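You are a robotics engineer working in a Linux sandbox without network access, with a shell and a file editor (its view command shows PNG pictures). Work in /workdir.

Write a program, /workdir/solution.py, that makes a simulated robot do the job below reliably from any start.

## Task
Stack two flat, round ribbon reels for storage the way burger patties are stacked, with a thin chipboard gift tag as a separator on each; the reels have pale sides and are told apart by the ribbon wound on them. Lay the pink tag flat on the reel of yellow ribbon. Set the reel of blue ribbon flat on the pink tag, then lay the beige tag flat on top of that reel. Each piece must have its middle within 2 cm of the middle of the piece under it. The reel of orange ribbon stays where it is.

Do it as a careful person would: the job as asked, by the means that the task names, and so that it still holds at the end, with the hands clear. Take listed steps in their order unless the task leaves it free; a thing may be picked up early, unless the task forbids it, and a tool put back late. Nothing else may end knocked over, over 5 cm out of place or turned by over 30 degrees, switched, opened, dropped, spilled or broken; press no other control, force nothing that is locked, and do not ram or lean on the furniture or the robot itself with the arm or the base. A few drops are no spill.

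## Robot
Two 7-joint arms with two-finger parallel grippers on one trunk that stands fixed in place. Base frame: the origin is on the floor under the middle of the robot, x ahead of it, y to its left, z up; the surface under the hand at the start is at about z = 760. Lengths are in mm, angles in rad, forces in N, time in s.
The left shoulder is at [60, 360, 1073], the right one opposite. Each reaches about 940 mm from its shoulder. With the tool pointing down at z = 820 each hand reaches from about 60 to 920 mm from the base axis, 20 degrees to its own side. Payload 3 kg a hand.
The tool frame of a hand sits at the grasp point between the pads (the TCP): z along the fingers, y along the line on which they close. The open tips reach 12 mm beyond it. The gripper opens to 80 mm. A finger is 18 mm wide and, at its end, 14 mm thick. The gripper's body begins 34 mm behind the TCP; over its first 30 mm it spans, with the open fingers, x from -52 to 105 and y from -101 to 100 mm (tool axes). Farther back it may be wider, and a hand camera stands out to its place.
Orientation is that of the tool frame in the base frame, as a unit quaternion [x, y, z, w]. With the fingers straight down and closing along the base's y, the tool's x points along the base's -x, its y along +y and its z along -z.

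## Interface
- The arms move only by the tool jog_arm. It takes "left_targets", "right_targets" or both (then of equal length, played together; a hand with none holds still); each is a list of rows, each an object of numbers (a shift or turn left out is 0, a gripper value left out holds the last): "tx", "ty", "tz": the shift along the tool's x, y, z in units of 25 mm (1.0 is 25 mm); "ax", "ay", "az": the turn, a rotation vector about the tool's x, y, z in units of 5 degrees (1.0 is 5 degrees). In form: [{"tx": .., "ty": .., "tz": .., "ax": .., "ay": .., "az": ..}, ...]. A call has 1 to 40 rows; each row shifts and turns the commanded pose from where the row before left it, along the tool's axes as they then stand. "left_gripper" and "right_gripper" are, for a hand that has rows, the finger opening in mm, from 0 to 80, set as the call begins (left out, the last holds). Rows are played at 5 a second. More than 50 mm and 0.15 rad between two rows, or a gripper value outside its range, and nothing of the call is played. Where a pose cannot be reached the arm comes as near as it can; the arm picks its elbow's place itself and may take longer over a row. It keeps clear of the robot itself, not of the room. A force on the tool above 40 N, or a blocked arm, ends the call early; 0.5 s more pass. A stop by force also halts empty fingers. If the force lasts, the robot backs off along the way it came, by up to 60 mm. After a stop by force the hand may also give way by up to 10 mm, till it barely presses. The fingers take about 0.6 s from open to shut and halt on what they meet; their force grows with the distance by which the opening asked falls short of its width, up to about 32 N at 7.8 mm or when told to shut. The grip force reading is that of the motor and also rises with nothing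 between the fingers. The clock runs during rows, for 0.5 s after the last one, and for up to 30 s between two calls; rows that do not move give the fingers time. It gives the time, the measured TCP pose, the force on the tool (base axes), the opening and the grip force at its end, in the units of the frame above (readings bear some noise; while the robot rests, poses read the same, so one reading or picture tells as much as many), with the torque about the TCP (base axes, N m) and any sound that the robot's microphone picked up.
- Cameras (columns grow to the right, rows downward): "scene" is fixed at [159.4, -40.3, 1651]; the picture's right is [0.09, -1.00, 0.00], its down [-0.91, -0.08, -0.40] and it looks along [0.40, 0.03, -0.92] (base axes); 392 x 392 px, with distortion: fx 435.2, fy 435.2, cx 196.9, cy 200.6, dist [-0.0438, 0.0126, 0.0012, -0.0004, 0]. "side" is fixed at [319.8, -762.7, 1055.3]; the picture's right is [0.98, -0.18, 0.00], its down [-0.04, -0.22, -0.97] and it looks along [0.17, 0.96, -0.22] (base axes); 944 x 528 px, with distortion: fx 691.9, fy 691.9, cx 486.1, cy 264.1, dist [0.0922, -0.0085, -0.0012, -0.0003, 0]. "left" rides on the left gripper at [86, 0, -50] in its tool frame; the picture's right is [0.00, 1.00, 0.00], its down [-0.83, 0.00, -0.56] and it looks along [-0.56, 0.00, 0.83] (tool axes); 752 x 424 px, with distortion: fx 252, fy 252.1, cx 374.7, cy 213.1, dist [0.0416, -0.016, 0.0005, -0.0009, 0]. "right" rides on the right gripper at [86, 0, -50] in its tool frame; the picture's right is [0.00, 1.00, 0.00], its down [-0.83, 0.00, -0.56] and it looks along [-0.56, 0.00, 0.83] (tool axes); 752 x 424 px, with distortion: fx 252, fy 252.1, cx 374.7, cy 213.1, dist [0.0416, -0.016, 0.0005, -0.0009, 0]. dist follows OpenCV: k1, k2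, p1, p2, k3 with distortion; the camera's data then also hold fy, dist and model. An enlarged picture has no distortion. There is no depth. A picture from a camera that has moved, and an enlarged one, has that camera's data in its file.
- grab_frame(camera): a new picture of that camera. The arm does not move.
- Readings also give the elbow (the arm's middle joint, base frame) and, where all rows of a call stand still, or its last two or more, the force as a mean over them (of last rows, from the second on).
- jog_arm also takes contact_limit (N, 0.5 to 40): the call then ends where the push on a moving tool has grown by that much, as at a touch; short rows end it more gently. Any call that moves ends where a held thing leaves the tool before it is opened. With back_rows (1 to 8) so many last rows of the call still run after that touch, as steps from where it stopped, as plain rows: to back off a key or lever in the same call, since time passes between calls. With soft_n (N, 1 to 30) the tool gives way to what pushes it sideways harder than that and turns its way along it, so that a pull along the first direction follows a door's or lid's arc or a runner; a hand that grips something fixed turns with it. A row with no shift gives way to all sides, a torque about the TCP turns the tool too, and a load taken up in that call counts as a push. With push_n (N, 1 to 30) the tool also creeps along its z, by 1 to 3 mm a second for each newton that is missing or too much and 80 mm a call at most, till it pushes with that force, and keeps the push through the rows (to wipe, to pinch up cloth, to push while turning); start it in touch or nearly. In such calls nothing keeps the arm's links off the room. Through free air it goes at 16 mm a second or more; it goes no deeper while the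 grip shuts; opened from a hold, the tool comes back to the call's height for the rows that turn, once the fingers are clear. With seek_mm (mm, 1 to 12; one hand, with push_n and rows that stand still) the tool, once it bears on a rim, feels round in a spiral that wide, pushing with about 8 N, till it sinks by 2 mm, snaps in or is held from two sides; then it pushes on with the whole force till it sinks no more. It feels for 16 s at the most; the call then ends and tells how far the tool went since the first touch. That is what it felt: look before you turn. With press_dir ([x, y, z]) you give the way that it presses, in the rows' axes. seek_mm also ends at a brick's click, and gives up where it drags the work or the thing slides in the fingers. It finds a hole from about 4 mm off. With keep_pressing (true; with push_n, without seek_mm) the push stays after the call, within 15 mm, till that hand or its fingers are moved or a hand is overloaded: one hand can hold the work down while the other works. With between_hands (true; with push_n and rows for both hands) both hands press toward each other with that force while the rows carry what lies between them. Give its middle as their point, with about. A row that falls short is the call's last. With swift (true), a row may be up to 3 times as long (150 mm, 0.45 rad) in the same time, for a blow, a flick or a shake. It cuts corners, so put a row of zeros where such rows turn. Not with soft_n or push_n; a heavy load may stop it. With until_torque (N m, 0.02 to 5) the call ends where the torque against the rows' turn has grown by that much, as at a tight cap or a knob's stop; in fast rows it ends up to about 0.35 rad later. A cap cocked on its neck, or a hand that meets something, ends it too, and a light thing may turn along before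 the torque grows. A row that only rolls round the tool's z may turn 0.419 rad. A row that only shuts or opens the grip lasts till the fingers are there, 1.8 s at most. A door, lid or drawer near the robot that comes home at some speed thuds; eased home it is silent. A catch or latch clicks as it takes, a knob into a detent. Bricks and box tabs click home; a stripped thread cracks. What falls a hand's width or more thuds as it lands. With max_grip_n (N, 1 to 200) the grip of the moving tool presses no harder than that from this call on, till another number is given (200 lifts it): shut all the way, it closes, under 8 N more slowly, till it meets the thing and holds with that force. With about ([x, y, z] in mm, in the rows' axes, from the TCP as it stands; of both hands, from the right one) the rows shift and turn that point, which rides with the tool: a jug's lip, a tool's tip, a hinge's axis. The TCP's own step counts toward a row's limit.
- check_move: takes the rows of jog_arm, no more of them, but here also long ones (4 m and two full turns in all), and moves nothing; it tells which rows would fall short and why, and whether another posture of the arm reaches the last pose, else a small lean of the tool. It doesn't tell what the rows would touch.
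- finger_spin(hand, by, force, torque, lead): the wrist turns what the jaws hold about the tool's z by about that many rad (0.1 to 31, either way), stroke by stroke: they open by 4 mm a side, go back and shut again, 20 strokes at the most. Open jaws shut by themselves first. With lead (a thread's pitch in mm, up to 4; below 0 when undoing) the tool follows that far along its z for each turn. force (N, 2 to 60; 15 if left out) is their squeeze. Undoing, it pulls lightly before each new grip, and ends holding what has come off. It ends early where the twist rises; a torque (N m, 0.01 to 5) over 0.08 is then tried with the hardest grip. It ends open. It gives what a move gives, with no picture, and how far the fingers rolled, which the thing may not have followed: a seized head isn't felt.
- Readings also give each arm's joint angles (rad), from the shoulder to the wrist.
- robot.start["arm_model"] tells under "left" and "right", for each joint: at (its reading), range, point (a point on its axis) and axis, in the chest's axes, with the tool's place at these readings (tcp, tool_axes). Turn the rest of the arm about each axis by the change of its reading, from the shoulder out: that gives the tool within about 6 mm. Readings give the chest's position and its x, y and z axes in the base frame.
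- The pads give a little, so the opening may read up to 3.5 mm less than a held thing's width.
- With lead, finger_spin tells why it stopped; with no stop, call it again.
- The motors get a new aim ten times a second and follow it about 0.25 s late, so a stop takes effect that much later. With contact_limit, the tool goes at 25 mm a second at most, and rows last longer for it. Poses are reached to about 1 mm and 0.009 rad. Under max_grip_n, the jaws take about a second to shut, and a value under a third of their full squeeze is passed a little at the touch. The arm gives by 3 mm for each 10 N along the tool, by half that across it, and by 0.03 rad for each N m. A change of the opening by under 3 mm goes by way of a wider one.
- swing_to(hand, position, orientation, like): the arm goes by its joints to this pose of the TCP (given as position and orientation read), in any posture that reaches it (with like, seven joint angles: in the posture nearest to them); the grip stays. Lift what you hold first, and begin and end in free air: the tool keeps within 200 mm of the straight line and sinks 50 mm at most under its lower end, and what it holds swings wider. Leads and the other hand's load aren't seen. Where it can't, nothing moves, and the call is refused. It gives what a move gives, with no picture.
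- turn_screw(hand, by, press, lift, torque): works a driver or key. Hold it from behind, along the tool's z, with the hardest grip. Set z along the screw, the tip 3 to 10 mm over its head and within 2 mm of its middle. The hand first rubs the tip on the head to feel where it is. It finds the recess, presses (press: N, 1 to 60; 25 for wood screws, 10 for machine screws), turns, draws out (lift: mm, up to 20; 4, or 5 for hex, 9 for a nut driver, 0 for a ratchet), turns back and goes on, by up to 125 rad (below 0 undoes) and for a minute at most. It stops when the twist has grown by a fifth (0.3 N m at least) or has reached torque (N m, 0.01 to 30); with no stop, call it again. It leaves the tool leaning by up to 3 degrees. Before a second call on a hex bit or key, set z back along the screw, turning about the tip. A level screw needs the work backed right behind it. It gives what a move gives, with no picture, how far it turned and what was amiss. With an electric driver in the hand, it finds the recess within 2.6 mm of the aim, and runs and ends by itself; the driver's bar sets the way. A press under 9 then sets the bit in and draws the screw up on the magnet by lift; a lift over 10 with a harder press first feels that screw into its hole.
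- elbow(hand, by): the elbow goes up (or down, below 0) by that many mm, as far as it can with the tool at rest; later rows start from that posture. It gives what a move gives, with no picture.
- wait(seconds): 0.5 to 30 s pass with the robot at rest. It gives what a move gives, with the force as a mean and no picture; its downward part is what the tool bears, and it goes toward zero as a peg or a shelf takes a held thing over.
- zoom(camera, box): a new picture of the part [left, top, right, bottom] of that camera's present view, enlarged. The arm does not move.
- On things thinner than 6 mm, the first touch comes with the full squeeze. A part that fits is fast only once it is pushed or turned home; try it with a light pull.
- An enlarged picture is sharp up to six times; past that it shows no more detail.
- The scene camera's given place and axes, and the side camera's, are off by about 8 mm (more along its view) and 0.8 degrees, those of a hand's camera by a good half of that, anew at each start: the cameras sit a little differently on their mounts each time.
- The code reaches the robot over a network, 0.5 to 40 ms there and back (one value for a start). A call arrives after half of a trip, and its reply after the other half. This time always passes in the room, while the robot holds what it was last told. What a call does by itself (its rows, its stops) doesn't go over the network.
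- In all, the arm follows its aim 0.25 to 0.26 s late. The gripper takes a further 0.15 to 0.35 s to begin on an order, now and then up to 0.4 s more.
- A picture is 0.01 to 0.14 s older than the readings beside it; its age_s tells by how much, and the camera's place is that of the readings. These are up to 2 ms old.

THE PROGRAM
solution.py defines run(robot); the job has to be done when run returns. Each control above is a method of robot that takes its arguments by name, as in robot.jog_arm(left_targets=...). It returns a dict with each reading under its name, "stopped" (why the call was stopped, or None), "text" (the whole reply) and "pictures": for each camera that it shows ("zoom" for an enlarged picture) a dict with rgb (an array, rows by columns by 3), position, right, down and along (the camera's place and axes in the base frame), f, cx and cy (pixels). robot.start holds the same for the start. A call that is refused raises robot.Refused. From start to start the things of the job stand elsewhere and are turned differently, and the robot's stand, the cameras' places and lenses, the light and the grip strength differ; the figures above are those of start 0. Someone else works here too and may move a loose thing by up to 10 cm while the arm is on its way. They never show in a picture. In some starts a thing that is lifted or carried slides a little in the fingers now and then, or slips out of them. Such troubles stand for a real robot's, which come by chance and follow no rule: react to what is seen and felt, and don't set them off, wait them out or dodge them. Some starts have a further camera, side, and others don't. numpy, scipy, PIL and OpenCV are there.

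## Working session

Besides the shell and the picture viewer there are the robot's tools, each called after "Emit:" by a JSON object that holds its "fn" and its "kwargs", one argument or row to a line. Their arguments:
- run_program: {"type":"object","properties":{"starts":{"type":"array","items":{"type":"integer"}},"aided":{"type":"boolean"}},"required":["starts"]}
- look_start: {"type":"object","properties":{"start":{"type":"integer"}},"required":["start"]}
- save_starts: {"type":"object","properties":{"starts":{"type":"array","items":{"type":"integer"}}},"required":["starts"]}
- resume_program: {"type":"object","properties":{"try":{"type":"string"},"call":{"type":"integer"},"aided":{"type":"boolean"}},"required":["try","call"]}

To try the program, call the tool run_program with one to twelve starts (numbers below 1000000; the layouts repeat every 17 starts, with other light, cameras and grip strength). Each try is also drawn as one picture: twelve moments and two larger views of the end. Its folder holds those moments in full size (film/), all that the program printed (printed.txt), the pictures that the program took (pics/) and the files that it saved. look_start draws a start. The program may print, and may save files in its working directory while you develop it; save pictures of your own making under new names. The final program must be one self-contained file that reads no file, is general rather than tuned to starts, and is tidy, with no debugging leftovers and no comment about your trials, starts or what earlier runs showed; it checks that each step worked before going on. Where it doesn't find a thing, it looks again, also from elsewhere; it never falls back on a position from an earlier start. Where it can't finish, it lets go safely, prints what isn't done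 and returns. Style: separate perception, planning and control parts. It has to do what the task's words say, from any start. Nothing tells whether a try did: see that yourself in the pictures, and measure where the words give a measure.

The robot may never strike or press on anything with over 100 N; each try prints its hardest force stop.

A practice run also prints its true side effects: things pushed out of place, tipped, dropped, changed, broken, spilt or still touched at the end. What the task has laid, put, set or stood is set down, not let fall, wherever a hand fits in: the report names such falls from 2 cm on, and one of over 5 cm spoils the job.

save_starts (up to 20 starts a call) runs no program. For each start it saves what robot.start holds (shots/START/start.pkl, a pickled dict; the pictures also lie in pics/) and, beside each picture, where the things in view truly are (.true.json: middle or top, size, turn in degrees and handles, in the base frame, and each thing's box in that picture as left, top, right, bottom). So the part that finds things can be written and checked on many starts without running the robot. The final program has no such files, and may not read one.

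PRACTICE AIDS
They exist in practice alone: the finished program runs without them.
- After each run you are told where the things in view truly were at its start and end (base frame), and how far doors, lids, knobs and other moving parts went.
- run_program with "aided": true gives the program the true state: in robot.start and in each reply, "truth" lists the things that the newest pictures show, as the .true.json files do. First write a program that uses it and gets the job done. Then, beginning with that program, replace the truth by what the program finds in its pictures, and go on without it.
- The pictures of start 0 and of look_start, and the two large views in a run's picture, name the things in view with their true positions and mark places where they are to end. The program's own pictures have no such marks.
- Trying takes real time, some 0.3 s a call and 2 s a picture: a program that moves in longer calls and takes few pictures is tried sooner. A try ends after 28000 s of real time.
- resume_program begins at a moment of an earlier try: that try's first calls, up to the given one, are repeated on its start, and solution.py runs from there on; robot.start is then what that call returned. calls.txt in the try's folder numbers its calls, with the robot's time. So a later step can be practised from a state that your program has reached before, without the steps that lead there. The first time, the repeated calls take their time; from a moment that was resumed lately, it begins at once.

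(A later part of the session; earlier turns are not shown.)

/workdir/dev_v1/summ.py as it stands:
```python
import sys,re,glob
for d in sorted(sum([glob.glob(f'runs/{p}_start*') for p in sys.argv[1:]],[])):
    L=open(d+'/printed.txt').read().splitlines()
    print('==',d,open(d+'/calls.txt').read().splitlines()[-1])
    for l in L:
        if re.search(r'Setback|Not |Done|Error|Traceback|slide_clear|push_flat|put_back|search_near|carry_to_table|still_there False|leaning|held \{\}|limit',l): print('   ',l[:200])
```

```bash
cd /workdir && cat dev/p4_job.py
```

```text
# ------------------------------------------------------------------ the job

STEPS = (("pink", "yellow"), ("blue", "pink"), ("beige", "blue"))
CENTRED = 10.0          # the task allows 20 mm; the rest is left for errors of measurement
FLAT = np.radians(7)
LOOK_HEIGHT = 62.0      # finger tips above the piece that is looked at
TRAVEL_HEIGHT = 75.0    # finger tips above the table when an empty hand goes elsewhere
REEL_GRIP_HEIGHT = 3.5  # finger tips above the underside of a reel that they hold
CLEARANCE = {"reel": 18.0, "tag": 7.0}      # under a carried piece; a reel can sag in the fingers
MAX_ROUNDS, MAX_VAIN_SURVEYS = 40, 2
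SURVEY_POSES = (        # x, distance to the arm's own side, height above the table, yaw toward the middle
    (470, 250, 230, 0.0), (600, 120, 170, 0.0), (600, 400, 170, 0.0),
    (440, 90, 170, 0.0), (440, 400, 170, 0.0), (580, 250, 230, 1.5))


class Job:
    def __init__(self, robot):
        self.refused = robot.Refused
        self.hands = [Hand(robot, "left"), Hand(robot, "right")]
        self.table = Table()
        self.table_felt = False
        self.crowded = set()    # tags that the fingers missed, though the map showed room for them
        self.strayed = []       # pieces that have moved without being held
        self.setbacks = self.vain_surveys = 0

    def use(self, hand):
        """Get the other hand out of the way, and this one's arm into a good posture."""
        for each in sorted(self.hands, key=lambda each: each is hand):
            if each is not hand or each.elbow_roll > 1.2:
                each.park(self.table.z)

    def best_hand(self, *places):
        return max(self.hands, key=lambda hand: min(hand.reach.margin(xy) for xy in places))

    # ---- finding things

    def find(self, view, known, half, lean_slack=0.003):
        """Look for a piece around its noted place: at its noted height, then below and above it."""
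        return best_of(find_pieces(view, known.kind, square(known.xy, half), level, lean_slack).get(known.colour)
                       for level in known.bottom + np.array([0, -18, 18, -36, 36]))

    def find_flat_or_leaning(self, view, known):
        piece = self.find(view, known, 170, lean_slack=0.05)
        for support in self.table.reels_near(known.xy, known.colour):
            if piece is None or piece.quality < SURE and 25 < np.linalg.norm(piece.xy - support.xy) < 100:
                piece = best_of([piece, find_leaning(view, known.colour, known.xy, support)])
        return piece if piece and piece.quality > LIKELY else None

    def take_in(self, views):
        """Note the unconfirmed pieces that some overviews show, on the table or else on the stack."""
        table, merits = self.table, dict.fromkeys(self.table.unseen, 0.0)
        for raised in (False, True):
            if raised and not (self.missing() and "yellow" in table.pieces):
                break
            area = square(table.pieces["yellow"].xy, 160) if raised else WORK_AREA
            for view, kind in itertools.product(views, THICKNESS):
                for level in table.levels(kind)[1:] if raised else [table.z]:
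                    for colour, piece in find_pieces(view, kind, area, level).items():
                        merit = piece.quality - 0.1 * view.pixel_size(piece.top)
                        if merit > merits.get(colour, np.inf):
                            merits[colour] = merit
                            table.note(piece, confirmed=piece.quality > LIKELY)

    def missing(self):
        """The pieces that the next step needs and that have not been seen."""
        return [colour for step in self.open_steps()[:1] for colour in step if colour in self.table.unseen]

    def look_closer(self, colour):
        """Look from three sides where a piece is thought to be, and under it if it lies raised."""
        xy = self.table.pieces[colour].xy
        hand = max(self.hands, key=lambda hand: min(hand.reach.margin(xy), 0) + bool(hand.calibrated_on)
                   + 1e-3 * hand.reach.margin(xy))
        for turn in (0.0, 2.0, -2.0):
            try:
                piece = self.inspect(hand, colour, hand.reach.middle_yaw(xy) + turn)
            except Setback:
                continue
            if piece.tilt > FLAT:
                self.push_flat(hand, piece)
            self.look_under(hand, piece)
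            return

    def look_under(self, hand, piece):
        """Look from aside for the layers under a piece, as long as one of them is unconfirmed."""
        table = self.table
        layers = table.layers_under(piece)
        for yaw in [hand.yaw, *(hand.reach.middle_yaw(piece.xy) + np.array([0.0, 1.4, -1.4]))]:
            xy = piece.xy - 80 * heading(yaw)
            if table.unseen & set(dict(layers)) and hand.reach.allows(yaw, xy):
                hand.move(xy, yaw=yaw)
                for under in find_layers(hand.look(), piece, layers):
                    table.note(under)

    def overview(self, x, y, height, yaw):
        """Take a picture from high up with each hand."""
        table, views = self.table, []
        for hand in self.hands:
            hand.rise_to(table.z + TRAVEL_HEIGHT)
        for hand in sorted(self.hands, key=lambda hand: hand.reach.sign * hand.tips[1]):
            if y < 200:
                self.use(hand)
            hand.move((x, hand.reach.sign * y), table.z + height, -hand.reach.sign * yaw, opening=80.0)
            views.append(hand.look())
            table.clutter.update(views[-1], table.z)
        return views

    def survey(self):
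        """Look over the table, and closer and from more places while a needed piece is missing."""
        table = self.table
        table.unseen = set(KIND)
        looked_at = {colour: table.pieces[colour].xy for colour in self.strayed}
        while self.strayed:
            self.look_closer(self.strayed.pop())
        for pose in SURVEY_POSES:
            self.take_in(self.overview(*pose))
            for colour in table.worth_a_closer_look():
                xy = table.pieces[colour].xy
                if self.missing() and np.linalg.norm(xy - looked_at.get(colour, np.inf)) > 20:
                    looked_at[colour] = xy
                    self.look_closer(colour)
            if not self.missing():
                table.front = table.front or min(piece.xy[0] for piece in table.pieces.values())
                self.vain_surveys = 0
                return
        self.vain_surveys += 1
        print("Not found: " + ", ".join(f"the {colour} {KIND[colour]}" for colour in self.missing()) + ".")

    def inspect(self, hand, colour, yaw):
        """Look at a piece from right above it, following it if it has been moved."""
        table = self.table
        self.use(hand)
        for _ in range(4):
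            known = table.pieces[colour]
            if hand.reach.margin(known.xy) < -10:
                raise Setback(f"the {colour} {known.kind} is out of the {hand.side} hand's reach")
            hand.rise_to(table.z + LOOK_HEIGHT)
            height = max(known.top[2], table.z) + LOOK_HEIGHT
            for aside, higher in ((0.0, 0.0), (25.0, 40.0)):    # after each setback, to another side
                hand.move(known.xy + aside * heading(2.4 * self.setbacks), height + higher, yaw, OPENING[known.kind])
                view = hand.look()
                piece = self.find_flat_or_leaning(view, known)
                if piece:
                    break
            else:
                raise Setback(f"the {colour} {known.kind} is not where it was last seen")
            table.note(piece)
            table.clutter.update(view, table.z)
            if np.linalg.norm(piece.top - known.top) < 16 or piece.tilt > 2 * FLAT:
                return piece
        raise Setback(f"the {colour} {KIND[colour]} does not keep still")

    def calibrate(self, hand, piece):
        """Find the camera's mounting error: it turns with the hand, while the piece does not."""
        yaw = hand.yaw
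        way = 1 if yaw < hand.reach.middle_yaw(piece.xy) else -1
        equations, places, heights = [], [], []
        for turn in (0.0, 1.1, 2.2):
            if turn:
                piece = self.inspect(hand, piece.colour, yaw + way * turn)
            equations.append(np.hstack([np.eye(2), -hand.rotation.as_matrix()[:2, :2]]))
            places.append(piece.xy)
            heights.append(piece.bottom - self.table.level_of(piece))
        equations, places = np.vstack(equations), np.concatenate(places)
        solution = np.linalg.lstsq(equations, places, rcond=None)[0]
        if np.abs(equations @ solution - places).max() < 1.0 and np.linalg.norm(solution[2:]) < 30:
            hand.camera_error += [*solution[2:], np.mean(heights)]
            hand.calibrated_on.add(piece.kind)
            self.table.note(replace(piece, top=np.append(solution[:2], piece.top[2] - np.mean(heights))))

    def check_layer(self, hand, colour):
        """Look at the piece just laid from above, and at what it lies on from aside."""
        table = self.table
        table.unseen |= set(dict(table.layers_under(table.pieces[colour])))
        self.look_under(hand, self.inspect(hand, colour, hand.yaw))

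    # ---- making a piece fit to be grasped

    def push_flat(self, hand, piece):
        """Push a leaning piece sideways until it slides off its support."""
        table = self.table
        support = table.support_of(piece)
        if support is None:
            return
        start, end, yaw = table.sweep_line(piece, support, hand.reach)
        hand.move(start, yaw=yaw, opening=0.0)
        if hand.lower_to(table.z - 5) and hand.tips[2] > table.z + 10:
            raise Setback(f"the fingers did not come down on the table beside the leaning {piece.colour} {piece.kind}")
        hand.ease_off()
        hand.sweep(end)
        raise Strayed(piece.colour, end + 0.3 * (end - start), "was leaning and has been pushed aside")

    def slide_clear(self, hand, tag):
        """Press on a tag and draw it to where both fingers fit beside it."""
        table = self.table
        place = table.slide_goal(tag, hand.reach, least=25.0 if tag.colour in self.crowded else 5.0)
        if place is None:
            raise Setback(f"there is no room to take hold of the {tag.colour} tag")
        self.crowded.discard(tag.colour)
        yaw = hand.yaw
        for reel in table.reels_near(tag.xy, tag.colour)[:1]:       # the fingers' narrow side toward it
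            yaw = hand.reach.either_way(bearing(reel.xy - tag.xy), tag.xy)
        hand.move(tag.xy, yaw=yaw)
        hand.set_opening(8.0)
        hand.move(z=tag.top[2] + 24)
        if hand.lower_to(tag.top[2] - 8) and hand.tips[2] < tag.top[2] + 8:
            hand.drag(1.2 * (place - tag.xy))
            table.note(replace(tag, top=np.append(place, tag.top[2])))

    def line_up(self, hand, piece):
        """Bring the open fingers to just above a piece, centred on it."""
        yaw = hand.yaw + (wrap(2 * (piece.yaw - hand.yaw)) / 2 if piece.kind == "tag" else 0.0)
        for _ in range(4):
            hand.move(piece.xy, self.table.level_of(piece) + THICKNESS["reel"] + 6, yaw)
            if piece.kind == "tag" or abs(turned(hand.tips[:2] - piece.xy, -yaw)[1]) < 0.7:
                break

    def approach(self, hand, colour, goal):
        """Leave the hand just above a piece that lies flat and free, and was there a moment ago."""
        table, doubted = self.table, None
        for _ in range(10):
            piece = self.inspect(hand, colour, table.grasp_yaw(table.pieces[colour], hand.reach, goal))
            if piece.tilt > FLAT:
                self.push_flat(hand, piece)
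            if piece.kind not in hand.calibrated_on:
                self.calibrate(hand, piece)
            elif piece.kind == "tag" and table.level_of(piece) == table.z \
                    and (colour in self.crowded or not table.has_finger_room(piece)):
                self.slide_clear(hand, piece)
            elif piece.kind == "tag" or abs(table.grasp_yaw(piece, hand.reach, goal) - hand.yaw) < 0.3 or doubted:
                self.line_up(hand, piece)
                if is_still_there(hand.look(), piece) or (doubted and np.linalg.norm(doubted.xy - piece.xy) < 2):
                    return piece
                doubted = piece
        raise Setback(f"found no way to take hold of the {colour} {KIND[colour]}")

    # ---- carrying

    def pick(self, hand, colour, goal):
        """Take hold of a piece; returns it as it lay and the tips' height above its underside."""
        table = self.table
        piece = self.approach(hand, colour, goal)
        level = table.level_of(piece)
        if piece.kind == "reel":
            table.failed_yaws.append(hand.yaw)
            if hand.lower_to(level + REEL_GRIP_HEIGHT) and hand.tips[2] > level + REEL_GRIP_HEIGHT + 4:
                hand.calibrated_on.discard("reel")
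                raise Setback(f"a finger was stopped on its way down beside the {colour} reel")
            hand.grip(colour)
            table.failed_yaws.clear()
        elif level > table.z:       # on a reel, where there may be nothing under the tips
            hand.settle_at(level + 0.6)
            hand.grip(colour)
        else:
            self.crowded.add(colour)
            if not hand.lower_to(level - 10) or hand.tips[2] > level + 10:
                raise Setback(f"the fingers did not come down on the table beside the {colour} tag")
            hand.grip(colour)
            self.crowded.discard(colour)
            level = hand.tips[2]
            if not self.table_felt:
                table.z, self.table_felt = level, True
        return piece, hand.tips[2] - level

    def set_down(self, hand, xy, level, grip_height):
        """Lower the held piece until it rests at about the given level, and let go."""
        colour = hand.holding
        hand.move(xy, step=35.0)
        touched = hand.lower_to(level + grip_height - 6)
        hand.check_grip()
        if not touched:
            raise Setback(f"the {colour} {KIND[colour]} met nothing to rest on")
        if KIND[colour] == "tag":
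            hand.ease_off()
        hand.release()

    def carry_to_table(self, hand, colour, xy):
        table = self.table
        piece, grip_height = self.pick(hand, colour, xy)
        under = max(table.highest_top(piece.xy, xy, colour), table.z + 5)
        hand.rise_to(under + CLEARANCE[piece.kind] + grip_height, step=12.0)
        self.set_down(hand, xy, table.z, grip_height)
        table.note(replace(piece, top=np.append(xy, table.z + THICKNESS[piece.kind]), lean=(0.0, 0.0)))

    def peek(self, hand, known, level):
        """Find the target from beside it, or else from higher up; returns it and the view."""
        for higher in (0.0, 35.0):
            hand.rise_to(hand.tips[2] + higher, step=12.0)
            view = hand.look()
            target = self.find(view, known, 110)
            if target and hand.reach.margin(target.xy) > -5 and abs(target.top[2] - level) < 10:
                self.table.note(target)
                return target, view
        self.table.failed_peeks.append(hand.tips[:2])
        raise Setback(f"the {known.colour} {known.kind} is not where it was last seen")

    def carry_onto(self, hand, colour, base):
        """Take a piece, look once more at both from beside the target, and lay it on the middle."""
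        table = self.table
        piece, grip_height = self.pick(hand, colour, table.pieces[base].xy)
        target, grip_yaw = table.pieces[base], hand.yaw
        level = table.level_of(target) + THICKNESS[target.kind]
        pose = table.peek_pose(piece, target, hand.reach, grip_yaw)
        if pose is None:
            raise Setback(f"the {base} {target.kind} is out of the {hand.side} hand's reach")
        hand.rise_to(max(level, table.z + THICKNESS["reel"]) + CLEARANCE[piece.kind] + grip_height, step=12.0)
        hand.move(pose[0], yaw=pose[1])

        target, view = self.peek(hand, target, level)
        held = find_pieces(view, piece.kind, square(hand.tips[:2], 110), hand.tips[2] - grip_height, 0.1).get(colour)
        offset, hanging = np.zeros(2), grip_height
        if held and np.linalg.norm(held.xy - hand.tips[:2]) < 25:     # it may have slid in the fingers
            offset = held.xy - hand.tips[:2]
            hanging = max(hanging, hand.tips[2] - held.bottom + np.sin(held.tilt) * REEL_RADIUS)
        height = level + CLEARANCE[piece.kind] + hanging
        if abs(height - hand.tips[2]) > 3:
            hand.move(z=height, step=12.0)
        self.set_down(hand, target.xy - offset, level, grip_height)
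        table.note(replace(piece, top=np.append(target.xy, level + THICKNESS[piece.kind]),
                           yaw=piece.yaw + hand.yaw - grip_yaw))
        self.check_layer(hand, colour)

    def put_back(self, hand):
        """Set what a hand still holds down on a free part of the table near where it came from."""
        table = self.table
        known = table.pieces[hand.holding]
        piece = replace(known, yaw=hand.yaw)
        place = table.nearest_free_place(piece, piece.xy, lambda xy: hand.reach.margin(xy) > 10, margin=5.0)
        place = piece.xy if place is None else place
        under = max(table.highest_top(hand.tips[:2], place, piece.colour), table.z + THICKNESS["reel"])
        hand.rise_to(under + CLEARANCE[piece.kind] + REEL_GRIP_HEIGHT, step=12.0)
        table.note(replace(piece, top=np.append(place, table.z + THICKNESS[piece.kind])))
        self.set_down(hand, place, table.z, 0.0)

    def empty_hands(self):
        for hand in self.hands:
            if hand.holding:
                self.attempt(self.put_back, hand)
            if hand.holding:    # it could not be taken back, so it is set down where it is
                hand.lower_to(self.table.z - 6)
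                hand.release()

    # ---- the order of work

    def is_done(self, colour, base):
        if {colour, base} & self.table.unseen:
            return False
        piece, under = self.table.pieces[colour], self.table.pieces[base]
        return np.linalg.norm(piece.xy - under.xy) < CENTRED and abs(piece.bottom - under.top[2]) < 9 \
            and piece.tilt < FLAT

    def open_steps(self):
        done = [self.is_done(*step) for step in STEPS] + [False]
        return STEPS[done.index(False):]

    def work_on(self, colour, base):
        """Do the next carry that brings a piece onto its base."""
        table = self.table
        piece, target = table.pieces[colour], table.pieces[base]
        in_the_way = [other for other in table.others(colour, base, "orange", *table.unseen)
                      if lies_on(other, piece) or lies_on(other, target)]
        hand = self.best_hand(piece.xy, target.xy)
        if in_the_way:
            piece = max(in_the_way, key=lambda other: other.top[2])
            near = piece.xy
        elif min(hand.reach.margin(piece.xy), hand.reach.margin(target.xy)) > 5:
            self.carry_onto(hand, colour, base)
            return
        else:       # no arm reaches both, so the piece changes hands by way of the table
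            near = np.array([table.front + 40, 0.0])
        place = table.nearest_free_place(
            piece, near, lambda xy: all(each.reach.margin(xy) > 25 for each in self.hands), margin=20.0)
        if place is None:
            raise Setback(f"there is no free place for the {piece.colour} {piece.kind}")
        self.carry_to_table(self.best_hand(piece.xy), piece.colour, place)

    def attempt(self, action, *arguments):
        """Run an action; after a setback no noted place is trusted any more."""
        table = self.table
        try:
            action(*arguments)
        except (Setback, self.refused) as setback:
            print(f"Setback: {setback}.")
            self.setbacks += 1
            if isinstance(setback, Strayed):
                known = table.pieces[setback.colour]
                table.note(replace(known, top=np.append(setback.xy, table.z + THICKNESS[known.kind] + 10)))
                self.strayed.append(setback.colour)
            table.unseen = set(KIND)

    def run(self):
        """Work until the stack stands; returns the steps that are not done."""
        for rounds_left in reversed(range(MAX_ROUNDS)):
            if self.missing():
                self.attempt(self.survey)
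            if not self.open_steps() or not rounds_left or self.vain_surveys == MAX_VAIN_SURVEYS:
                break
            if not self.missing():
                self.attempt(self.work_on, *self.open_steps()[0])
                self.empty_hands()
        missing = self.open_steps()
        for hand in sorted(self.hands, key=lambda hand: -hand.reach.sign * hand.tips[1]):
            self.attempt(hand.park, self.table.z)
        return missing


def run(robot):
    missing = Job(robot).run()
    for colour, base in missing:
        print(f"Not done: the {colour} {KIND[colour]} is not seen lying centred on the {base} {KIND[base]}.")
    if not missing:
        print("Done: yellow reel, pink tag, blue reel and beige tag are stacked.")
```

```bash
cd /workdir && awk 'length>120{print FILENAME": "FNR": "length}' solution.py; python3 -m pyflakes solution.py 2>&1 | head; grep -n "truth\|trace\|open(" solution.py | head; tail -5 solution.py; cp solution.py dev/solution_v3.py; cat dev/summ.py | head -50
```

```text
python3.13: No module named pyflakes
    missing = Job(robot).run()
    for colour, base in missing:
        print(f"Not done: the {colour} {KIND[colour]} is not seen lying centred on the {base} {KIND[base]}.")
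    if not missing:
        print("Done: yellow reel, pink tag, blue reel and beige tag are stacked.")
import sys,re,glob
for d in sorted(sum([glob.glob(f'runs/{p}_start*') for p in sys.argv[1:]],[])):
    L=open((glob.glob(d+'/**/trace.txt',recursive=True)+[d+'/printed.txt'])[0]).read().splitlines()
    print('==',d,open(d+'/calls.txt').read().splitlines()[-1])
    for l in L:
        if re.search(r'Setback|Not |Done|Error|Traceback|slide_clear|push_flat|put_back|look_closer|carry_to_table|still_there False|leaning|held \{\}|limit',l): print('   ',l[:200])
```

Emit:
{"fn": "run_program", "kwargs": {
  "starts": [300,301,302,303,304,305,306,307,308,309,310,311]
}}

```text
start 300: the program ran to its end; ended at 334 s after 124 calls; force stops 0; side effects: none; picture: runs/017_start300/film.png
truly, at the start (base frame, mm): chipboard gift tag middle [513.0, 245.0, 761.0], turned -90.0 degrees; ribbon reel middle [559.0, -43.0, 769.0], turned -152.0 degrees; ribbon reel middle [608.0, -232.0, 769.0], turned 143.0 degrees; chipboard gift tag middle [517.0, 337.0, 761.0], turned -90.0 degrees; pencil tin lid middle [825.0, 365.0, 763.0], turned -86.0 degrees; water brush middle [812.0, -178.0, 769.0], turned -89.0 degrees; ribbon reel middle [615.0, -420.0, 769.0], turned -90.0 degrees; brush cap middle [750.0, -407.0, 768.0], turned 10.0 degrees; blank white card middle [790.0, 665.0, 760.0]
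truly, at the end (base frame, mm): chipboard gift tag middle [560.0, -43.0, 780.0], turned 172.0 degrees; ribbon reel middle [559.0, -43.0, 769.0], turned -153.0 degrees; ribbon reel middle [559.0, -43.0, 791.0], turned 121.0 degrees; chipboard gift tag middle [559.0, -44.0, 803.0], turned -180.0 degrees; ribbon reel middle [615.0, -420.0, 769.0], turned -90.0 degrees; brush cap middle [750.0, -407.0, 768.0], turned 10.0 degrees; mixing saucer middle [775.0, -540.0, 768.0], turned -90.0 degrees; sponge middle [760.0, -670.0, 776.0]
Setback: the pink tag slipped out of the fingers.
Setback: the pink tag was leaning and has been pushed aside.
Setback: the pink tag was leaning and has been pushed aside.
Done: yellow reel, pink tag, blue reel and beige tag are stacked.

start 301: the program ran to its end; ended at 271 s after 112 calls; force stops 0; side effects: none; picture: runs/017_start301/film.png
truly, at the start (base frame, mm): chipboard gift tag middle [698.0, -96.0, 761.0], turned -90.0 degrees; ribbon reel middle [511.0, -7.0, 769.0], turned -3.0 degrees; ribbon reel middle [706.0, -232.0, 769.0], turned -159.0 degrees; chipboard gift tag middle [585.0, 177.0, 761.0], turned -90.0 degrees; ribbon reel middle [665.0, -370.0, 769.0], turned -90.0 degrees; brush cap middle [800.0, -357.0, 768.0], turned 10.0 degrees; water brush middle [862.0, -128.0, 769.0], turned -89.0 degrees; mixing saucer middle [825.0, -490.0, 768.0], turned -90.0 degrees; lemon pencil middle [888.0, 164.0, 769.0], turned -119.0 degrees; scrap paper middle [941.0, -292.0, 763.0]; yellow pencil middle [895.0, 159.0, 769.0], turned -119.0 degrees; orange pencil middle [902.0, 155.0, 769.0], turned -119.0 degrees; scarlet pencil middle [909.0, 151.0, 769.0], turned -119.0 degrees
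truly, at the end (base frame, mm): chipboard gift tag middle [510.0, -4.0, 780.0], turned -120.0 degrees; ribbon reel middle [511.0, -7.0, 769.0], turned -3.0 degrees; ribbon reel middle [507.0, -5.0, 791.0], turned -161.0 degrees; chipboard gift tag middle [510.0, -6.0, 803.0], turned -10.0 degrees; ribbon reel middle [665.0, -370.0, 769.0], turned -90.0 degrees; sponge middle [810.0, -620.0, 776.0]
Setback: the blue reel slipped out of the fingers.
Done: yellow reel, pink tag, blue reel and beige tag are stacked.

start 302: the program ran to its end; ended at 177 s after 77 calls; force stops 0; side effects: none; picture: runs/017_start302/film.png
truly, at the start (base frame, mm): chipboard gift tag middle [658.0, -2.0, 761.0], turned -90.0 degrees; ribbon reel middle [630.0, -190.0, 769.0], turned -76.0 degrees; ribbon reel middle [572.0, -322.0, 769.0], turned -77.0 degrees; chipboard gift tag middle [616.0, 166.0, 761.0], turned -90.0 degrees; ribbon reel middle [665.0, -420.0, 769.0], turned -90.0 degrees; brush cap middle [800.0, -407.0, 768.0], turned 10.0 degrees; water brush middle [862.0, -178.0, 769.0], turned -89.0 degrees; mixing saucer middle [825.0, -540.0, 768.0], turned -90.0 degrees; lemon pencil middle [888.0, 114.0, 769.0], turned -119.0 degrees; scrap paper middle [941.0, -342.0, 763.0]; yellow pencil middle [895.0, 109.0, 769.0], turned -119.0 degrees; orange pencil middle [902.0, 105.0, 769.0], turned -119.0 degrees
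truly, at the end (base frame, mm): chipboard gift tag middle [628.0, -189.0, 780.0], turned -40.0 degrees; ribbon reel middle [630.0, -190.0, 769.0], turned -76.0 degrees; ribbon reel middle [630.0, -190.0, 791.0], turned -127.0 degrees; chipboard gift tag middle [629.0, -191.0, 803.0], turned -130.0 degrees; ribbon reel middle [665.0, -420.0, 769.0], turned -90.0 degrees
Done: yellow reel, pink tag, blue reel and beige tag are stacked.

start 303: the program ran to its end; ended at 288 s after 120 calls; force stops 0; side effects: none; picture: runs/017_start303/film.png
truly, at the start (base frame, mm): chipboard gift tag middle [575.0, 133.0, 761.0], turned -90.0 degrees; ribbon reel middle [465.0, -156.0, 769.0], turned -162.0 degrees; ribbon reel middle [491.0, -271.0, 769.0], turned 87.0 degrees; chipboard gift tag middle [548.0, 439.0, 761.0], turned -90.0 degrees; ribbon reel middle [615.0, -370.0, 769.0], turned -90.0 degrees; water brush middle [812.0, -128.0, 769.0], turned -89.0 degrees; pencil tin lid middle [825.0, 415.0, 763.0], turned -86.0 degrees; brush cap middle [750.0, -357.0, 768.0], turned 10.0 degrees; lemon pencil middle [838.0, 164.0, 769.0], turned -119.0 degrees; yellow pencil middle [845.0, 159.0, 769.0], turned -119.0 degrees; orange pencil middle [852.0, 155.0, 769.0], turned -119.0 degrees; scarlet pencil middle [859.0, 151.0, 769.0], turned -119.0 degrees; scrap paper middle [891.0, -292.0, 763.0]; cherry pencil middle [867.0, 147.0, 769.0], turned -119.0 degrees; magenta pencil middle [874.0, 143.0, 769.0], turned -119.0 degrees; crimson pencil middle [881.0, 140.0, 769.0], turned -119.0 degrees
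truly, at the end (base frame, mm): chipboard gift tag middle [464.0, -156.0, 780.0], turned -10.0 degrees; ribbon reel middle [465.0, -156.0, 769.0], turned -162.0 degrees; ribbon reel middle [464.0, -156.0, 791.0], turned 67.0 degrees; chipboard gift tag middle [466.0, -156.0, 803.0], turned -35.0 degrees; ribbon reel middle [615.0, -370.0, 769.0], turned -90.0 degrees; sponge middle [760.0, -620.0, 776.0]; mixing saucer middle [775.0, -490.0, 768.0], turned -90.0 degrees; brush cap middle [750.0, -357.0, 768.0], turned 10.0 degrees
Setback: the beige tag slipped out of the fingers.
Done: yellow reel, pink tag, blue reel and beige tag are stacked.

start 304: the program ran to its end; ended at 406 s after 170 calls; force stops 0; side effects: none; picture: runs/017_start304/film.png
truly, at the start (base frame, mm): chipboard gift tag middle [548.0, 126.0, 761.0], turned -90.0 degrees; ribbon reel middle [485.0, -179.0, 769.0], turned 14.0 degrees; ribbon reel middle [590.0, -307.0, 769.0], turned -135.0 degrees; chipboard gift tag middle [459.0, 308.0, 761.0], turned -90.0 degrees; ribbon reel middle [615.0, -420.0, 769.0], turned -90.0 degrees; lemon pencil middle [838.0, 114.0, 769.0], turned -119.0 degrees; pencil tin lid middle [825.0, 365.0, 763.0], turned -86.0 degrees; yellow pencil middle [845.0, 109.0, 769.0], turned -119.0 degrees; orange pencil middle [852.0, 105.0, 769.0], turned -119.0 degrees; scarlet pencil middle [859.0, 101.0, 769.0], turned -119.0 degrees; cherry pencil middle [867.0, 97.0, 769.0], turned -119.0 degrees; brush cap middle [750.0, -407.0, 768.0], turned 10.0 degrees; magenta pencil middle [874.0, 93.0, 769.0], turned -119.0 degrees; water brush middle [812.0, -178.0, 769.0], turned -89.0 degrees; crimson pencil middle [881.0,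 90.0, 769.0], turned -119.0 degrees; violet pencil middle [888.0, 84.0, 769.0], turned -119.0 degrees
truly, at the end (base frame, mm): chipboard gift tag middle [486.0, -179.0, 780.0], turned -58.0 degrees; ribbon reel middle [485.0, -179.0, 769.0], turned 14.0 degrees; ribbon reel middle [489.0, -179.0, 791.0], turned -135.0 degrees; chipboard gift tag middle [489.0, -178.0, 803.0], turned -180.0 degrees; ribbon reel middle [615.0, -420.0, 769.0], turned -90.0 degrees; brush cap middle [750.0, -407.0, 768.0], turned 10.0 degrees; mixing saucer middle [775.0, -540.0, 768.0], turned -90.0 degrees; sponge middle [760.0, -670.0, 776.0]
Setback: the pink tag slipped out of the fingers.
Setback: the pink tag slipped out of the fingers.
Setback: the beige tag slipped out of the fingers.
Done: yellow reel, pink tag, blue reel and beige tag are stacked.

start 305: the program ran to its end; ended at 263 s after 103 calls; force stops 0; side effects: none; picture: runs/017_start305/film.png
truly, at the start (base frame, mm): chipboard gift tag middle [610.0, 3.0, 761.0], turned -90.0 degrees; ribbon reel middle [506.0, -87.0, 769.0], turned 20.0 degrees; ribbon reel middle [543.0, -240.0, 769.0], turned -57.0 degrees; chipboard gift tag middle [677.0, 199.0, 761.0], turned -90.0 degrees; ribbon reel middle [615.0, -370.0, 769.0], turned -90.0 degrees; brush cap middle [750.0, -357.0, 768.0], turned 10.0 degrees; water brush middle [812.0, -128.0, 769.0], turned -89.0 degrees; lemon pencil middle [838.0, 164.0, 769.0], turned -119.0 degrees; yellow pencil middle [845.0, 159.0, 769.0], turned -119.0 degrees; orange pencil middle [852.0, 155.0, 769.0], turned -119.0 degrees
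truly, at the end (base frame, mm): chipboard gift tag middle [506.0, -88.0, 780.0], turned -74.0 degrees; ribbon reel middle [506.0, -87.0, 769.0], turned 20.0 degrees; ribbon reel middle [506.0, -87.0, 791.0], turned -77.0 degrees; chipboard gift tag middle [507.0, -88.0, 803.0], turned -20.0 degrees; ribbon reel middle [615.0, -370.0, 769.0], turned -90.0 degrees; sponge middle [760.0, -620.0, 776.0]; mixing saucer middle [775.0, -490.0, 768.0], turned -90.0 degrees; brush cap middle [750.0, -357.0, 768.0], turned 10.0 degrees
Done: yellow reel, pink tag, blue reel and beige tag are stacked.

start 306: the program ran to its end; ended at 187 s after 81 calls; force stops 0; side effects: none; picture: runs/017_start306/film.png
truly, at the start (base frame, mm): chipboard gift tag middle [642.0, 239.0, 761.0], turned -90.0 degrees; ribbon reel middle [542.0, -15.0, 769.0], turned 50.0 degrees; ribbon reel middle [497.0, -217.0, 769.0], turned 46.0 degrees; chipboard gift tag middle [521.0, 111.0, 761.0], turned -90.0 degrees; water brush middle [812.0, -178.0, 769.0], turned -89.0 degrees; ribbon reel middle [615.0, -420.0, 769.0], turned -90.0 degrees; pencil tin lid middle [825.0, 365.0, 763.0], turned -86.0 degrees; brush cap middle [750.0, -407.0, 768.0], turned 10.0 degrees
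truly, at the end (base frame, mm): chipboard gift tag middle [543.0, -17.0, 780.0], turned -21.0 degrees; ribbon reel middle [542.0, -15.0, 769.0], turned 50.0 degrees; ribbon reel middle [542.0, -17.0, 791.0], turned -4.0 degrees; chipboard gift tag middle [542.0, -17.0, 803.0], turned 170.0 degrees; ribbon reel middle [615.0, -420.0, 769.0], turned -90.0 degrees; brush cap middle [750.0, -407.0, 768.0], turned 10.0 degrees; mixing saucer middle [775.0, -540.0, 768.0], turned -90.0 degrees; sponge middle [760.0, -670.0, 776.0]
Done: yellow reel, pink tag, blue reel and beige tag are stacked.

start 307: the program ran to its end; ended at 439 s after 185 calls; force stops 0; side effects: none; picture: runs/017_start307/film.png
truly, at the start (base frame, mm): chipboard gift tag middle [603.0, 131.0, 761.0], turned -90.0 degrees; ribbon reel middle [562.0, 21.0, 769.0], turned -84.0 degrees; ribbon reel middle [559.0, -171.0, 769.0], turned 162.0 degrees; chipboard gift tag middle [668.0, 498.0, 761.0], turned -90.0 degrees; ribbon reel middle [665.0, -320.0, 769.0], turned -90.0 degrees; water brush middle [862.0, -77.0, 769.0], turned -89.0 degrees; brush cap middle [800.0, -307.0, 768.0], turned 10.0 degrees
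truly, at the end (base frame, mm): chipboard gift tag middle [562.0, 19.0, 780.0], turned -42.0 degrees; ribbon reel middle [562.0, 21.0, 769.0], turned -84.0 degrees; ribbon reel middle [563.0, 19.0, 791.0], turned 122.0 degrees; chipboard gift tag middle [564.0, 18.0, 803.0], turned -12.0 degrees; ribbon reel middle [665.0, -320.0, 769.0], turned -90.0 degrees; sponge middle [810.0, -570.0, 776.0]
Setback: the beige tag slipped out of the fingers.
Setback: the beige tag slipped out of the fingers.
Setback: the beige tag slipped out of the fingers.
Setback: the beige tag slipped out of the fingers.
Done: yellow reel, pink tag, blue reel and beige tag are stacked.

start 308: the program ran to its end; ended at 497 s after 203 calls; force stops 0; side effects: none; picture: runs/017_start308/film.png
truly, at the start (base frame, mm): chipboard gift tag middle [561.0, 323.0, 761.0], turned -90.0 degrees; ribbon reel middle [518.0, -122.0, 769.0], turned -21.0 degrees; ribbon reel middle [690.0, -188.0, 769.0], turned -108.0 degrees; chipboard gift tag middle [637.0, 227.0, 761.0], turned -90.0 degrees; ribbon reel middle [665.0, -370.0, 769.0], turned -90.0 degrees
truly, at the end (base frame, mm): chipboard gift tag middle [519.0, -124.0, 780.0], turned -4.0 degrees; ribbon reel middle [518.0, -122.0, 769.0], turned -21.0 degrees; ribbon reel middle [519.0, -124.0, 791.0], turned -88.0 degrees; chipboard gift tag middle [519.0, -123.0, 803.0], turned -31.0 degrees; ribbon reel middle [665.0, -370.0, 769.0], turned -90.0 degrees; sponge middle [810.0, -620.0, 776.0]
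Setback: the pink tag slipped out of the fingers.
Setback: the pink tag slipped out of the fingers.
Setback: the blue reel slipped out of the fingers.
Setback: the beige tag slipped out of the fingers.
Setback: the beige tag slipped out of the fingers.
Done: yellow reel, pink tag, blue reel and beige tag are stacked.

start 309: the program ran to its end; ended at 255 s after 111 calls; force stops 0; side effects: none; picture: runs/017_start309/film.png
truly, at the start (base frame, mm): chipboard gift tag middle [510.0, 203.0, 761.0], turned -90.0 degrees; ribbon reel middle [632.0, 19.0, 769.0], turned -23.0 degrees; ribbon reel middle [647.0, -128.0, 769.0], turned -154.0 degrees; chipboard gift tag middle [538.0, 346.0, 761.0], turned -90.0 degrees; ribbon reel middle [665.0, -320.0, 769.0], turned -90.0 degrees; brush cap middle [800.0, -307.0, 768.0], turned 10.0 degrees; water brush middle [862.0, -77.0, 769.0], turned -89.0 degrees; scrap paper middle [941.0, -242.0, 763.0]; mixing saucer middle [825.0, -440.0, 768.0], turned -90.0 degrees
truly, at the end (base frame, mm): chipboard gift tag middle [633.0, 19.0, 780.0], turned -141.0 degrees; ribbon reel middle [633.0, 19.0, 769.0], turned -23.0 degrees; ribbon reel middle [632.0, 19.0, 791.0], turned 161.0 degrees; chipboard gift tag middle [631.0, 19.0, 803.0], turned -170.0 degrees; ribbon reel middle [665.0, -320.0, 769.0], turned -90.0 degrees; sponge middle [810.0, -570.0, 776.0]
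Setback: the beige tag slipped out of the fingers.
Done: yellow reel, pink tag, blue reel and beige tag are stacked.

start 310: the program ran to its end; ended at 473 s after 201 calls; force stops 0; side effects: none; picture: runs/017_start310/film.png
truly, at the start (base frame, mm): chipboard gift tag middle [581.0, 38.0, 761.0], turned -90.0 degrees; ribbon reel middle [699.0, 101.0, 769.0], turned 70.0 degrees; ribbon reel middle [619.0, -170.0, 769.0], turned 4.0 degrees; chipboard gift tag middle [619.0, 184.0, 761.0], turned -90.0 degrees; ribbon reel middle [715.0, -320.0, 769.0], turned -90.0 degrees; brush cap middle [850.0, -307.0, 768.0], turned 10.0 degrees; water brush middle [912.0, -77.0, 769.0], turned -89.0 degrees
truly, at the end (base frame, mm): chipboard gift tag middle [699.0, 99.0, 780.0], turned -66.0 degrees; ribbon reel middle [699.0, 101.0, 769.0], turned 70.0 degrees; ribbon reel middle [701.0, 99.0, 791.0], turned -23.0 degrees; chipboard gift tag middle [699.0, 99.0, 803.0], turned -160.0 degrees; ribbon reel middle [715.0, -320.0, 769.0], turned -90.0 degrees
Setback: the blue reel slipped out of the fingers.
Setback: the blue reel slipped out of the fingers.
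Setback: the blue reel slipped out of the fingers.
Setback: the beige tag slipped out of the fingers.
Done: yellow reel, pink tag, blue reel and beige tag are stacked.

start 311: the program ran to its end; ended at 400 s after 156 calls; force stops 0; side effects: none; picture: runs/017_start311/film.png
truly, at the start (base frame, mm): chipboard gift tag middle [539.0, 157.0, 761.0], turned -90.0 degrees; ribbon reel middle [559.0, -109.0, 769.0], turned -6.0 degrees; ribbon reel middle [680.0, -257.0, 769.0], turned -159.0 degrees; chipboard gift tag middle [670.0, 57.0, 761.0], turned -90.0 degrees; ribbon reel middle [665.0, -370.0, 769.0], turned -90.0 degrees; brush cap middle [800.0, -357.0, 768.0], turned 10.0 degrees
truly, at the end (base frame, mm): chipboard gift tag middle [560.0, -111.0, 780.0], turned 9.0 degrees; ribbon reel middle [559.0, -109.0, 769.0], turned -6.0 degrees; ribbon reel middle [559.0, -111.0, 791.0], turned -159.0 degrees; chipboard gift tag middle [564.0, -105.0, 803.0], turned -54.0 degrees; ribbon reel middle [665.0, -370.0, 769.0], turned -90.0 degrees
Setback: the pink tag slipped out of the fingers.
Setback: the beige tag slipped out of the fingers.
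Setback: the beige tag slipped out of the fingers.
Done: yellow reel, pink tag, blue reel and beige tag are stacked.
```

View /workdir/runs/017_start311/film.png

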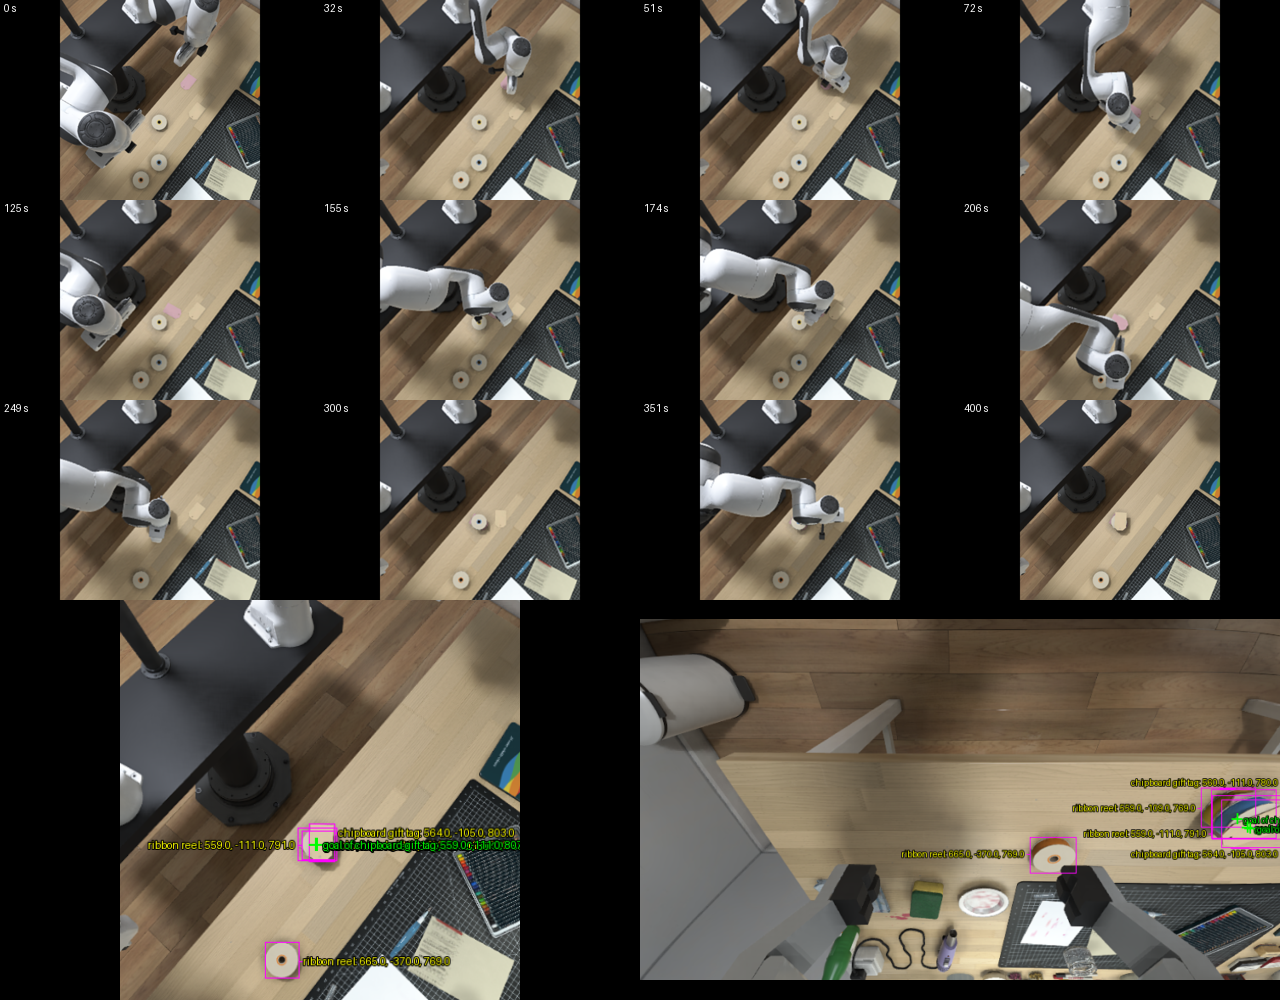

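```bash
cd /workdir && ls runs/017_start311 runs/017_start311/film; cat dev/mont.py; sed -n 1,60p runs/017_start307/calls.txt | cut -c1-220
```

```text
runs/017_start311:
calls.txt
film
film.png
pics
printed.txt
solution.py

runs/017_start311/film:
00_0s.png
01_32s.png
02_51s.png
03_72s.png
04_125s.png
05_155s.png
06_174s.png
07_206s.png
08_249s.png
09_300s.png
10_351s.png
11_400s.png
import sys
from PIL import Image, ImageDraw
def mont(files,out,cols=2,size=(752,424)):
    rows=(len(files)+cols-1)//cols
    W=Image.new('RGB',(size[0]*cols,size[1]*rows))
    for i,f in enumerate(files):
        im=Image.open(f).convert('RGB'); im.thumbnail(size); ImageDraw.Draw(im).text((3,3),'/'.join(f.split('/')[-3:]),fill=(255,255,0))
        W.paste(im,((i%cols)*size[0],(i//cols)*size[1]))
    W.save(out)
if __name__=='__main__':
    out=sys.argv[1]; cols=int(sys.argv[2]); w=int(sys.argv[3])
    mont(sys.argv[4:],out,cols,(w,w*424//752))
1 2.2 s jog_arm
2 2.2 s grab_frame
3 3.5 s jog_arm
4 3.5 s grab_frame
5 16.2 s jog_arm
6 17.1 s swing_to
7 21.6 s jog_arm
8 21.7 s grab_frame
9 26.8 s jog_arm
10 26.9 s grab_frame
11 31.9 s jog_arm
12 31.9 s grab_frame
13 39.6 s jog_arm
14 39.7 s grab_frame
15 42.5 s jog_arm
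16 42.5 s grab_frame
17 43.9 s jog_arm
18 45.0 s jog_arm
19 45.0 s grab_frame
20 48.5 s jog_arm
21 48.5 s grab_frame
22 51.7 s jog_arm
23 51.7 s grab_frame
24 60.8 s jog_arm
25 62.4 s jog_arm
26 63.1 s jog_arm
27 64.7 s jog_arm
28 67.2 s jog_arm
29 67.2 s grab_frame
30 71.9 s jog_arm
31 75.1 s jog_arm
32 75.8 s jog_arm
33 77.3 s jog_arm
34 79.0 s jog_arm
35 80.1 s jog_arm
36 81.2 s jog_arm
37 81.2 s grab_frame
38 84.5 s jog_arm
39 84.5 s grab_frame
40 88.7 s jog_arm
41 89.5 s swing_to
42 93.0 s jog_arm
43 93.0 s grab_frame
44 97.4 s jog_arm
45 97.5 s grab_frame
46 101.7 s jog_arm
47 101.7 s grab_frame
48 108.8 s jog_arm
49 108.8 s grab_frame
50 111.3 s jog_arm
51 111.3 s grab_frame
52 118.4 s jog_arm
53 119.7 s jog_arm
54 120.4 s jog_arm
55 122.4 s jog_arm
56 124.9 s jog_arm
57 124.9 s grab_frame
58 129.5 s jog_arm
59 135.8 s jog_arm
60 136.7 s jog_arm
```

```bash
cd /workdir && files=""; for s in $(seq 300 311); do f=$(ls runs/017_start$s/pics/*.png | tail -1); files="$files $f"; done; echo $files; python3 dev/mont.py /tmp/ends.png 3 620 $files
```

```text
runs/017_start300/pics/150_left.png runs/017_start301/pics/136_left.png runs/017_start302/pics/096_right.png runs/017_start303/pics/146_right.png runs/017_start304/pics/202_left.png runs/017_start305/pics/125_left.png runs/017_start306/pics/099_left.png runs/017_start307/pics/215_left.png runs/017_start308/pics/236_right.png runs/017_start309/pics/135_left.png runs/017_start310/pics/234_left.png runs/017_start311/pics/181_left.png
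```

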